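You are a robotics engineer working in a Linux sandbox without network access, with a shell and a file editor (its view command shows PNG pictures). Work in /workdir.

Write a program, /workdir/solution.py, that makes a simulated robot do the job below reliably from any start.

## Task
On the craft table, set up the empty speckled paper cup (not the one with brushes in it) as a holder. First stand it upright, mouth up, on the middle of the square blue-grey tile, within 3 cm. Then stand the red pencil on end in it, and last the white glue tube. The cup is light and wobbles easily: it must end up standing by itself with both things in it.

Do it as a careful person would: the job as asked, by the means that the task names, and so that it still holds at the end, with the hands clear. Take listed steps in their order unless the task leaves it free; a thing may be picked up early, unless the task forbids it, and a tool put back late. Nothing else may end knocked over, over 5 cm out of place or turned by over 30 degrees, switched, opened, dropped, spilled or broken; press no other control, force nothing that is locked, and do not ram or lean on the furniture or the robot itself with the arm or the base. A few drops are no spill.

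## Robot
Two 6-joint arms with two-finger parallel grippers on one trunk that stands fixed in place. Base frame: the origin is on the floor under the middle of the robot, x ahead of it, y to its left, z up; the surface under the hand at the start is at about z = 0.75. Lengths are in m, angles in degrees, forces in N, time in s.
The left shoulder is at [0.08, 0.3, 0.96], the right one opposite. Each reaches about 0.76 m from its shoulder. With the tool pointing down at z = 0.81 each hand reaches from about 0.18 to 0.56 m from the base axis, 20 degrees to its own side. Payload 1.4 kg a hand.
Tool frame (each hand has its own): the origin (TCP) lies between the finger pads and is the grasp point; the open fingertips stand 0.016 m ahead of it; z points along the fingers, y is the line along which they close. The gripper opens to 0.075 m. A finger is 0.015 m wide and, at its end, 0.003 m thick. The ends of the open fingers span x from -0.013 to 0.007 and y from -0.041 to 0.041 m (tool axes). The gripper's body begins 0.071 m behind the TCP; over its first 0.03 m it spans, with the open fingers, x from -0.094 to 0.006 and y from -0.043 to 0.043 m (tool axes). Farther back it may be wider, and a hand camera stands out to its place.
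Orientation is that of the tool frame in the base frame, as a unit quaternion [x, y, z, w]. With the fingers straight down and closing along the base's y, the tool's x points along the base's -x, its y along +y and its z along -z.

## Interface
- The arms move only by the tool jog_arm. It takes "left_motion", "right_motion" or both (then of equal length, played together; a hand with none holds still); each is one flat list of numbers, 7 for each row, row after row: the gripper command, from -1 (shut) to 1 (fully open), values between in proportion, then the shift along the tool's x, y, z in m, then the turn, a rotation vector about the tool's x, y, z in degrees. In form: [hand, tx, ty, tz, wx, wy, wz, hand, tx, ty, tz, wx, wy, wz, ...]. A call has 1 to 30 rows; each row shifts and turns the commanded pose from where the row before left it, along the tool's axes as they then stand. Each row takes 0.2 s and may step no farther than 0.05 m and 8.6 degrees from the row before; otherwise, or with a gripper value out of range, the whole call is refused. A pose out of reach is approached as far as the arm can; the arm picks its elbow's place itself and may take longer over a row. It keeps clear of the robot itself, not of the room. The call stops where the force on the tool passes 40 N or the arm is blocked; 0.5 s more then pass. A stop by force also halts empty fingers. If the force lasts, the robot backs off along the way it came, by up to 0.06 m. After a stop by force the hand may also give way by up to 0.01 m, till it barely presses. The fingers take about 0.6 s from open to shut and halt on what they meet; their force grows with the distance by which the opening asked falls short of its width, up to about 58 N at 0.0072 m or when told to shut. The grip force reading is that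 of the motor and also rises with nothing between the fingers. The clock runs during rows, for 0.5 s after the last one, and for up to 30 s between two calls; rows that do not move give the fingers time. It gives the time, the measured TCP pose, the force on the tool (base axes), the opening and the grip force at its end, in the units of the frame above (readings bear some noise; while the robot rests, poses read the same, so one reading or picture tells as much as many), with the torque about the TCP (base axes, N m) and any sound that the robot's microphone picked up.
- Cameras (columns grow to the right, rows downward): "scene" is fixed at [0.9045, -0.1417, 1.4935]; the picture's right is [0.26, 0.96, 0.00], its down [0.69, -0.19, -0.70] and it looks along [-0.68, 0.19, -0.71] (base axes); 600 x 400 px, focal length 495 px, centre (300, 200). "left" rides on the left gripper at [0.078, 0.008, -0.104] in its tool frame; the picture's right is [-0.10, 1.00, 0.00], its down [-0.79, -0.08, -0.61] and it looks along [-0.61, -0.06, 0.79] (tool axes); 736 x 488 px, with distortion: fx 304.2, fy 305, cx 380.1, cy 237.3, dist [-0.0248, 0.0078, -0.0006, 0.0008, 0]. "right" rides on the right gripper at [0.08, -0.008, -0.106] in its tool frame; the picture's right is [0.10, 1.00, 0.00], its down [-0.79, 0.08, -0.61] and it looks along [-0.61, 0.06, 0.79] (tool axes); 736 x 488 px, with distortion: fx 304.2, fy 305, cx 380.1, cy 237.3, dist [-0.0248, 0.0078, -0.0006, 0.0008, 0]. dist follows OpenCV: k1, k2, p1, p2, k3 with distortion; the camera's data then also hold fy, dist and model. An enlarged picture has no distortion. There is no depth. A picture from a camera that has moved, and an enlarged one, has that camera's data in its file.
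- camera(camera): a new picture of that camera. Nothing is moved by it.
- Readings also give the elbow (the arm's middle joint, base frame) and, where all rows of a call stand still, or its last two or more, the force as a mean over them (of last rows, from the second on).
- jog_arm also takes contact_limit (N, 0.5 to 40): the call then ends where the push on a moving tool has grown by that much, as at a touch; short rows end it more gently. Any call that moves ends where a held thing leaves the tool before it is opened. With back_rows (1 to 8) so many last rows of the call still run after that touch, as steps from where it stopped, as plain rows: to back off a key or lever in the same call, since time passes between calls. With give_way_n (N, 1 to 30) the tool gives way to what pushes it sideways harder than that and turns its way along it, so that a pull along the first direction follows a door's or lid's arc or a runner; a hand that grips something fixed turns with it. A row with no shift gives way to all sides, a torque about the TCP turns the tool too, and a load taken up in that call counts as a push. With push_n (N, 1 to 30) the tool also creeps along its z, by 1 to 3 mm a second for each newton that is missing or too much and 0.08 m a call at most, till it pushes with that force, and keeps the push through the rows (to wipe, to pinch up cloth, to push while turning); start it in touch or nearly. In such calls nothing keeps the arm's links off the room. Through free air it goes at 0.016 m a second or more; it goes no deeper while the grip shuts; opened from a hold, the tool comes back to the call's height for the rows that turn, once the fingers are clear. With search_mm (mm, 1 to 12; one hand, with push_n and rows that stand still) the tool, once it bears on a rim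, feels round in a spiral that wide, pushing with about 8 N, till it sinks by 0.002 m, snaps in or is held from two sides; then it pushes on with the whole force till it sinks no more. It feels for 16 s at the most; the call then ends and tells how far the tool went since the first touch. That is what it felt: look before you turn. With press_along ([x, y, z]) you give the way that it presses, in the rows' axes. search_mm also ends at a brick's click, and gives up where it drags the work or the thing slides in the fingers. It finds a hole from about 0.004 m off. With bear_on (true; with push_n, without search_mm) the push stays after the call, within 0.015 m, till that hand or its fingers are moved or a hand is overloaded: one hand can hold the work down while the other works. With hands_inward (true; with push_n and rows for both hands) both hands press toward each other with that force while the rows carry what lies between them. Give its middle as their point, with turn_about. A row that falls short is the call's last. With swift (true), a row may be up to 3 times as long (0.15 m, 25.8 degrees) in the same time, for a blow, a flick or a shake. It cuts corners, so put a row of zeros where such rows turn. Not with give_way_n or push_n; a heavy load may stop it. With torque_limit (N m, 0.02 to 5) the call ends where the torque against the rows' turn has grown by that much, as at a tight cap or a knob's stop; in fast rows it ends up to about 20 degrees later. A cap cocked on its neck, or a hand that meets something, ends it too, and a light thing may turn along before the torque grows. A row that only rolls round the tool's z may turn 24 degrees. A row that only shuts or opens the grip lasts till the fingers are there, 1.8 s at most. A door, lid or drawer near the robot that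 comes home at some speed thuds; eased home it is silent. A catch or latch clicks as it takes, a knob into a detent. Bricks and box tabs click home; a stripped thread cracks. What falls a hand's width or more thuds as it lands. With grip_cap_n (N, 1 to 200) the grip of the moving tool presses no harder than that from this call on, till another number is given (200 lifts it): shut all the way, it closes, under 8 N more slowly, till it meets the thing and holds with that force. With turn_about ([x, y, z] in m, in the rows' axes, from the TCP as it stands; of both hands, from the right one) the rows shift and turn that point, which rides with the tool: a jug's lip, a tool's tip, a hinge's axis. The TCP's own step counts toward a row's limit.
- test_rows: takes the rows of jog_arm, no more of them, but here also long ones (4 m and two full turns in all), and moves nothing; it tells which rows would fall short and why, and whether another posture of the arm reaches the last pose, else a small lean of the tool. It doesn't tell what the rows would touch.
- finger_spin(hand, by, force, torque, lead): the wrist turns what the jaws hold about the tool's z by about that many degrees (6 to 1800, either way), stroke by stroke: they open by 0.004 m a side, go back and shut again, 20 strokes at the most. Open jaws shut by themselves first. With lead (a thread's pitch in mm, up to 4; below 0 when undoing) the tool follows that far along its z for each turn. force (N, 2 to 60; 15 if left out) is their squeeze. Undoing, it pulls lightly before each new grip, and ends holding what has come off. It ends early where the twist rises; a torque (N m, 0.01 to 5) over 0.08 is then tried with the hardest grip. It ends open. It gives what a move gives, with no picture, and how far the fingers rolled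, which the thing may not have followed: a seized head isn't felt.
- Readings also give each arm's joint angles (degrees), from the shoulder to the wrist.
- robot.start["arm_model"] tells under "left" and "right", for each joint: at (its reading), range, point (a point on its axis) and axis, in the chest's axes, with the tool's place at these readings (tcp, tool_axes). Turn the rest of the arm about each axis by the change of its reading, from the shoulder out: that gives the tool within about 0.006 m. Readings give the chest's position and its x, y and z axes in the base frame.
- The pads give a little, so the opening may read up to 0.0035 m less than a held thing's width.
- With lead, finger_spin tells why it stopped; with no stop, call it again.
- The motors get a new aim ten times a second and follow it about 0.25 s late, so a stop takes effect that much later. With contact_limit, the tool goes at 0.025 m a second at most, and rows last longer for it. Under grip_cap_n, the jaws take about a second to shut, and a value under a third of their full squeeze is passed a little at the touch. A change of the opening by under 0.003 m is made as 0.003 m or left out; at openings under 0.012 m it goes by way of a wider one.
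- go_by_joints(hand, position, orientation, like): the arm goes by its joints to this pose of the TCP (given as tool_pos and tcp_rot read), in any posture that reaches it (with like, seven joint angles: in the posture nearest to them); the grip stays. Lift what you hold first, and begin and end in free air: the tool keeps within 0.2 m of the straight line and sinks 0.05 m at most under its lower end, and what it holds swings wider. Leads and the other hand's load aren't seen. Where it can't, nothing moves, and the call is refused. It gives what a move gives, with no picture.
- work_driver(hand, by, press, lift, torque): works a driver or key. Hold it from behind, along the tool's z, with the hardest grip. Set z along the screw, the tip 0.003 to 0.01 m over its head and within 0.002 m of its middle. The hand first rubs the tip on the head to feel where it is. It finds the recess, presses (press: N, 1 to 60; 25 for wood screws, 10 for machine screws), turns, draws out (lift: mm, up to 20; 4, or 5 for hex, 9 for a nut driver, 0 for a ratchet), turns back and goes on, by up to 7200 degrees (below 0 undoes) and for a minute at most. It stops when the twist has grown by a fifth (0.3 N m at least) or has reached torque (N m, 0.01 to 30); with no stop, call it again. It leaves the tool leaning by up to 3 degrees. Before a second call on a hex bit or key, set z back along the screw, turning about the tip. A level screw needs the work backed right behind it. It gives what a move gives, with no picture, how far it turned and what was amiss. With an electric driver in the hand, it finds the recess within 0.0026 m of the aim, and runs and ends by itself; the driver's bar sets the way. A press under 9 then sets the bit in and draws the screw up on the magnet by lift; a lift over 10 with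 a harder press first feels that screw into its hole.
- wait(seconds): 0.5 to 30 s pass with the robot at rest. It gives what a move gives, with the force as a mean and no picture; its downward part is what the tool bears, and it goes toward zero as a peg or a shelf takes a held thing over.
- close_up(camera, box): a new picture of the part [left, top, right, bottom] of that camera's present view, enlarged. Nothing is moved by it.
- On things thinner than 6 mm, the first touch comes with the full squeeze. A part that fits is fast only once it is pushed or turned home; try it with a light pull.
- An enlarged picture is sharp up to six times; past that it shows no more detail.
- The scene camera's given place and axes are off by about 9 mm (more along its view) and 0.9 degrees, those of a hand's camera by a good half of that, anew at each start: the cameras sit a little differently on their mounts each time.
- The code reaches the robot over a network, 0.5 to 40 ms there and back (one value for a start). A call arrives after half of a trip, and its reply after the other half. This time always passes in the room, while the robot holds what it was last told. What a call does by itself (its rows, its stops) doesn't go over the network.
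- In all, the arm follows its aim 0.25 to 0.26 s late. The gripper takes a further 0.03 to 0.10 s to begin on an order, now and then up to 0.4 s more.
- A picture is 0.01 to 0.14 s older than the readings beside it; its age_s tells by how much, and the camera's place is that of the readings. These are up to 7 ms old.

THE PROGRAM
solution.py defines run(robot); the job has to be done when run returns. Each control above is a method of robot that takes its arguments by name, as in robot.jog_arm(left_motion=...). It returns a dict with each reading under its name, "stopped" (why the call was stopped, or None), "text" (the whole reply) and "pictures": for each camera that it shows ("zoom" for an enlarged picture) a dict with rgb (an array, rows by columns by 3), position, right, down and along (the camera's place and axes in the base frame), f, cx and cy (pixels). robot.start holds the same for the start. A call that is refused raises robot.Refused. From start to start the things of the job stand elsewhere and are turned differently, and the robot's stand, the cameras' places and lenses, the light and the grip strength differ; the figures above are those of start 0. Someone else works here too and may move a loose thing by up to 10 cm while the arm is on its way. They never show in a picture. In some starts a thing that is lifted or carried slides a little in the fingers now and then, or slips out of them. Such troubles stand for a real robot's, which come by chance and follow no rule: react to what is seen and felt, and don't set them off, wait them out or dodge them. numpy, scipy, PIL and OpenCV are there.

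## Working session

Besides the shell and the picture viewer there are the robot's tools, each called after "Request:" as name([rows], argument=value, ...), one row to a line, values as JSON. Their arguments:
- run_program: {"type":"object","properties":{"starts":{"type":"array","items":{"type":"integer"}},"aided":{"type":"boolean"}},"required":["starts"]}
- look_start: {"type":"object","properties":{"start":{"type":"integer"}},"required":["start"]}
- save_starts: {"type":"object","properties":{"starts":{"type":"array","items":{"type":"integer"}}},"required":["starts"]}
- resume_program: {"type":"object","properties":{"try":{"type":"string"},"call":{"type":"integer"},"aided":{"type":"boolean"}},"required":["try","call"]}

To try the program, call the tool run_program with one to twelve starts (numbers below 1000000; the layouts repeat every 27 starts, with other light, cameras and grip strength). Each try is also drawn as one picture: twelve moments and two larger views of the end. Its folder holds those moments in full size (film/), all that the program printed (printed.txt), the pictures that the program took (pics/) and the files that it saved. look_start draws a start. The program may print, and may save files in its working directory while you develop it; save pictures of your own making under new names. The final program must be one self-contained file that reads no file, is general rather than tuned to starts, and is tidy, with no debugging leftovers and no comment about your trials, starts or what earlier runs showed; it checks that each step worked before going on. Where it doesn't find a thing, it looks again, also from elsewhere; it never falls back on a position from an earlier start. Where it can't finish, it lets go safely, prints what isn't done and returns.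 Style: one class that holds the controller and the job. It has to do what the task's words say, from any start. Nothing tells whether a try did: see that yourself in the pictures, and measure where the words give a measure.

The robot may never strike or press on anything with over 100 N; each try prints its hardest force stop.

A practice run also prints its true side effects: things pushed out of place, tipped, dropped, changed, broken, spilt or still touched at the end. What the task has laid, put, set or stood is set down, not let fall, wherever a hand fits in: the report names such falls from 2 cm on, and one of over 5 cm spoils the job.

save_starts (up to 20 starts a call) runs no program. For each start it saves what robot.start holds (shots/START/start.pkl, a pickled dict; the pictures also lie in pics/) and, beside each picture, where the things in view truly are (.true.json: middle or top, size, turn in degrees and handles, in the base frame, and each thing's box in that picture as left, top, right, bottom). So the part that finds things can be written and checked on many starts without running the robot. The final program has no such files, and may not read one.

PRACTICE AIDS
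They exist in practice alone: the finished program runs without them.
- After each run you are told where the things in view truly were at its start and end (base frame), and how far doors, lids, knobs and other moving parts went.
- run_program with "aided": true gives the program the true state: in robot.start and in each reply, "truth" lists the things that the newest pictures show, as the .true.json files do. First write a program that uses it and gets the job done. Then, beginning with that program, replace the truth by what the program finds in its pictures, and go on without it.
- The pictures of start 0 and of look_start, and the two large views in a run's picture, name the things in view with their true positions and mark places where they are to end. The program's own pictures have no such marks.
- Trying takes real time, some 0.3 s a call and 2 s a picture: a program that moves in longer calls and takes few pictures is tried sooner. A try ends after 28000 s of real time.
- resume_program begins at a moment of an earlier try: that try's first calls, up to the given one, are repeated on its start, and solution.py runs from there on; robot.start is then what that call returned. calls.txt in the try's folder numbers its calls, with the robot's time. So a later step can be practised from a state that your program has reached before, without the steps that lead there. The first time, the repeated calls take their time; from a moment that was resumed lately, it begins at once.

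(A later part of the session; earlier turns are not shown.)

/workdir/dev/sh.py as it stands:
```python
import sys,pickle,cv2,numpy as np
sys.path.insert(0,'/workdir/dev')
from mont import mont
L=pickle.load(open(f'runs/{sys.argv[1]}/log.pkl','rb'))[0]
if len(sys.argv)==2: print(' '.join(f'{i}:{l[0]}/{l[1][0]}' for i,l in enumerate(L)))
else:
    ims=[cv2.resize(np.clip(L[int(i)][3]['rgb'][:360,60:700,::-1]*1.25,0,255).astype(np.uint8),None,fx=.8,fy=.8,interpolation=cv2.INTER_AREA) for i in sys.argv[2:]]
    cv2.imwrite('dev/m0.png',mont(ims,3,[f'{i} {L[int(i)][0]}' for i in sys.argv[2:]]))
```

View /workdir/start0/pics/000_scene.png

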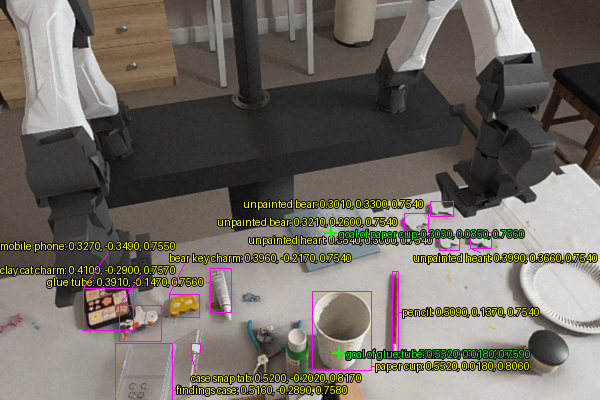

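```bash
cd /workdir; python dev/sh.py 009_start1; ls runs/009_start1 runs/009_start1/film; cat runs/009_start1/out.txt; cat dev/mont.py; cat dev/truth.py; cat shots/1/pics/000_scene.true.json | head -80
```

```text
0:/s 1:/r 2:/r 3:/r 4:/r 5:/l 6:/l 7:/l 8:/l 9:/l 10:cuppre/l 11:cupat/l 12:cupshut/l 13:cuplift/l 14:cupover/l 15:cupover/r 16:cupover/s 17:/l 18:/l 19:/l 20:/l 21:/l 22:pre/l 23:at/l 24:shut/l 25:lift/l 26:/r 27:hover/l 28:hover/r 29:hover/s 30:in/l 31:in/r 32:rel/l 33:rel/r 34:back/l 35:back/r 36:/r 37:/r 38:pre/r 39:at/r 40:shut/r 41:lift/r
runs/009_start1:
calls.txt
film
film.png
log.pkl
out.txt
pics
printed.txt
solution.py

runs/009_start1/film:
00_0s.png
01_19s.png
02_34s.png
03_59s.png
04_78s.png
05_90s.png
06_101s.png
07_113s.png
08_141s.png
09_159s.png
10_178s.png
11_213s.png
cal 0.34 [4.2 2.1 0. ]
at pap [602  18 806] y-90 t0 0.032
shut pap [605  22 808] y-89 t3 0.0059
lift pap [605  23 835] y-89 t2 0.0059
over pap [423   4 833] y-97 t3 0.0059
down pap [424   4 814] y-97 t3 0.0059
open pap [424   2 812] y-96 t0 0.0296
left pap [425   3 812] y-95 t0 0.0296
seen pen [391 195 754] y-174 t0 0.0749
plan 2.5 [-14.4   1.5 138.3] [ 96.9 -13.6 -20.8] False
z [ 0.4 -0.4  3.6] [-4.9, -0.1, 3.0]
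push [ 0.8 -0.4  3.5] [-2.7, 0.4, 4.3] None 
push [ 1.4 -0.5  3.7] [-3.6, 0.6, 5.0] None 
shut pen [391 196 754] y-171 t150 0.0066
z [1.2 0.6 1.8] [-1.7, -0.7, 4.5] 39.3
lift pen [389 196 781] y-171 t150 0.0066
ins 0.0 -39.0 10.0 0.0228 [ 37.7  19.9 122.4 -22.8  89.3   0.3]
hover pen [443  -6 968] y141 t105 pap [425   3 812] y-95 t0 0.0066
in pen [443  -7 845] y142 t106 pap [426   2 812] y-95 t0 0.0066
want [443.5 -11.8 848.7]
rel pen [447 -10 843] y142 t109 pap [426   2 812] y-95 t0 0.0187
back pen [447 -10 843] y142 t109 pap [426   2 812] y-95 t0 0.0187
seen glu [ 441 -147  756] y-86 t86 0.0749
plan 7.0 [ -6.8   0.  101.5] [99.8  0.  -7. ] False
z [2.3 1.3 4.9] [0.8, -0.1, 0.3]
push [2.5 0.5 2.7] [1.0, 0.0, 4.4] None 
push [2.2 1.2 2.7] [2.4, 0.7, 5.6] None 
shut glu [ 441 -148  756] y-88 t86 0.009
z [ 2.7 -1.8  2.3] [0.7, 0.5, 4.7] 14.8
lift glu [ 441 -145  764] y-89 t76 0.0101
ins 1.6 40.0 10.0 0.0086 [ 34.3  27.3 131.9 -47.6  75.4   1.5]
ERR the left arm was stopped on its way: stopped in row 1 (right hand): the held thing left the tool; the commanded pose is now the measured one
import sys, cv2, numpy as np
def mont(ims, cols, labels=None):
    h=max(i.shape[0] for i in ims); w=max(i.shape[1] for i in ims)
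    rows=(len(ims)+cols-1)//cols
    M=np.zeros((rows*h,cols*w,3),np.uint8)
    for k,i in enumerate(ims):
        r,c=divmod(k,cols); M[r*h:r*h+i.shape[0],c*w:c*w+i.shape[1]]=i
        if labels: cv2.putText(M,str(labels[k]),(c*w+5,r*h+20),0,0.7,(0,255,255),2)
    return M
if __name__=='__main__':
    import pickle
    for g in range(3):
        ims=[];L=[]
        for s in range(g*9,g*9+9):
            d=pickle.load(open(f'shots/{s}/start.pkl','rb'))
            ims.append(d['pictures']['scene']['rgb'][:,:,::-1]);L.append(s)
        cv2.imwrite(f'dev/m{g}.png',mont(ims,3,L))
import json,glob
def truth(s):
    T={}
    for c in ['scene','left','right']:
        for t in json.load(open(f'/workdir/shots/{s}/pics/000_{c}.true.json'))['things']:
            T.setdefault(t['name'],t)
    return T
if __name__=='__main__':
    names=set()
    for s in range(40):
        T=truth(s); names|=set(T)
        o=f'{s:2d} '
        for n in ['paper cup','work tile','pencil','glue tube']:
            t=T.get(n)
            if t: o+=f"| {n[:3]} {t.get('centre',t.get('top'))} y{t['yaw']:.0f} t{t.get('tilt','')} "
            else: o+='| none '
        print(o)
    print(names)
    for s in range(40):
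        T=truth(s); print(s,[T[n]['size'] for n in ['paper cup','work tile','pencil','glue tube'] if n in T])
{"time_s": 0.0, "things": [{"name": "paper cup", "centre": [0.602, 0.018, 0.806], "size": [0.083, 0.083, 0.113], "yaw": -90.0, "tilt": 0, "foot_top_z": [0.75, 0.863], "box": [317, 314, 384, 400]}, {"name": "work tile", "top": [0.42, 0.0, 0.756], "size": [0.14, 0.14], "yaw": -90.0}, {"name": "pencil", "centre": [0.391, 0.195, 0.754], "size": [0.172, 0.008, 0.008], "yaw": -174.0, "tilt": 0, "foot_top_z": [0.75, 0.759], "box": [375, 211, 424, 284]}, {"name": "glue tube", "centre": [0.441, -0.147, 0.756], "size": [0.024, 0.017, 0.112], "yaw": -86.0, "tilt": 86, "foot_top_z": [0.743, 0.769], "box": [198, 284, 223, 335]}, {"name": "mobile phone", "centre": [0.377, -0.349, 0.755], "size": [0.076, 0.152, 0.01], "yaw": -83.0, "tilt": 0, "foot_top_z": [0.75, 0.76], "box": [50, 281, 111, 358]}, {"name": "clay cat charm", "centre": [0.46, -0.29, 0.757], "size": [0.067, 0.063, 0.007], "yaw": -90.0, "tilt": 0, "foot_top_z": [0.754, 0.761], "box": [96, 328, 143, 370]}, {"name": "unpainted heart", "centre": [0.434, 0.3, 0.754], "size": [0.04, 0.034, 0.007], "yaw": -80.0, "tilt": 0, "foot_top_z": [0.75, 0.757], "box": [453, 243, 475, 262]}, {"name": "unpainted bear", "centre": [0.371, 0.26, 0.754], "size": [0.045, 0.037, 0.007], "yaw": -75.0, "tilt": 0, "foot_top_z": [0.75, 0.757], "box": [414, 220, 441, 241]}, {"name": "unpainted bear", "centre": [0.351, 0.33, 0.754], "size": [0.045, 0.037, 0.007], "yaw": -110.0, "tilt": 0, "foot_top_z": [0.75, 0.757], "box": [442, 207, 468, 223]}, {"name": "yellow swivel ring", "centre": [0.455, -0.267, 0.752], "moves": "turns", "axis": [0.0, 0.0, 1.0], "pivot": [0.458, -0.259, 0.752], "now": -0.0, "shut_open": [-100.0, 100.0]}, {"name": "phone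 side button", "centre": [0.412, -0.384, 0.755], "handles": [[0.412, -0.385, 0.755]], "moves": "slides", "axis": [-0.12, 0.99, 0.0], "now": -0.0, "shut_open": [0.0, 0.001]}, {"name": "unpainted heart", "centre": [0.449, 0.366, 0.754], "size": [0.04, 0.034, 0.007], "yaw": -125.0, "tilt": 0, "foot_top_z": [0.75, 0.757], "box": [487, 242, 511, 260]}, {"name": "bear key charm", "centre": [0.446, -0.217, 0.754], "size": [0.051, 0.038, 0.008], "yaw": -90.0, "tilt": 0, "foot_top_z": [0.75, 0.758], "box": [152, 314, 187, 341]}, {"name": "acrylic clay roller", "centre": [0.41, 0.443, 0.762], "size": [0.025, 0.2, 0.025], "yaw": -87.0, "tilt": 9, "foot_top_z": [0.748, 0.777], "box": [495, 192, 567, 267]}, {"name": "clay star bead", "centre": [0.462, -0.166, 0.754], "size": [0.016, 0.017, 0.007], "yaw": -91.0, "tilt": 0, "foot_top_z": [0.75, 0.757], "box": [199, 323, 208, 333]}, {"name": "case snap tab", "centre": [0.57, -0.202, 0.817], "handles": [[0.57, -0.205, 0.821]], "moves": "turns", "axis": [-0.97, 0.25, 0.0], "pivot": [0.572, -0.197, 0.812], "now": -0.0, "shut_open": [0.0, 25.0], "box": [179, 374, 189, 386]}]}
```

```bash
cd /workdir; python dev/sh.py 009_start1 9 10 13 19 20 22 25 27 28 31 35 36 37 38 41
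```

```text
(no output)
```

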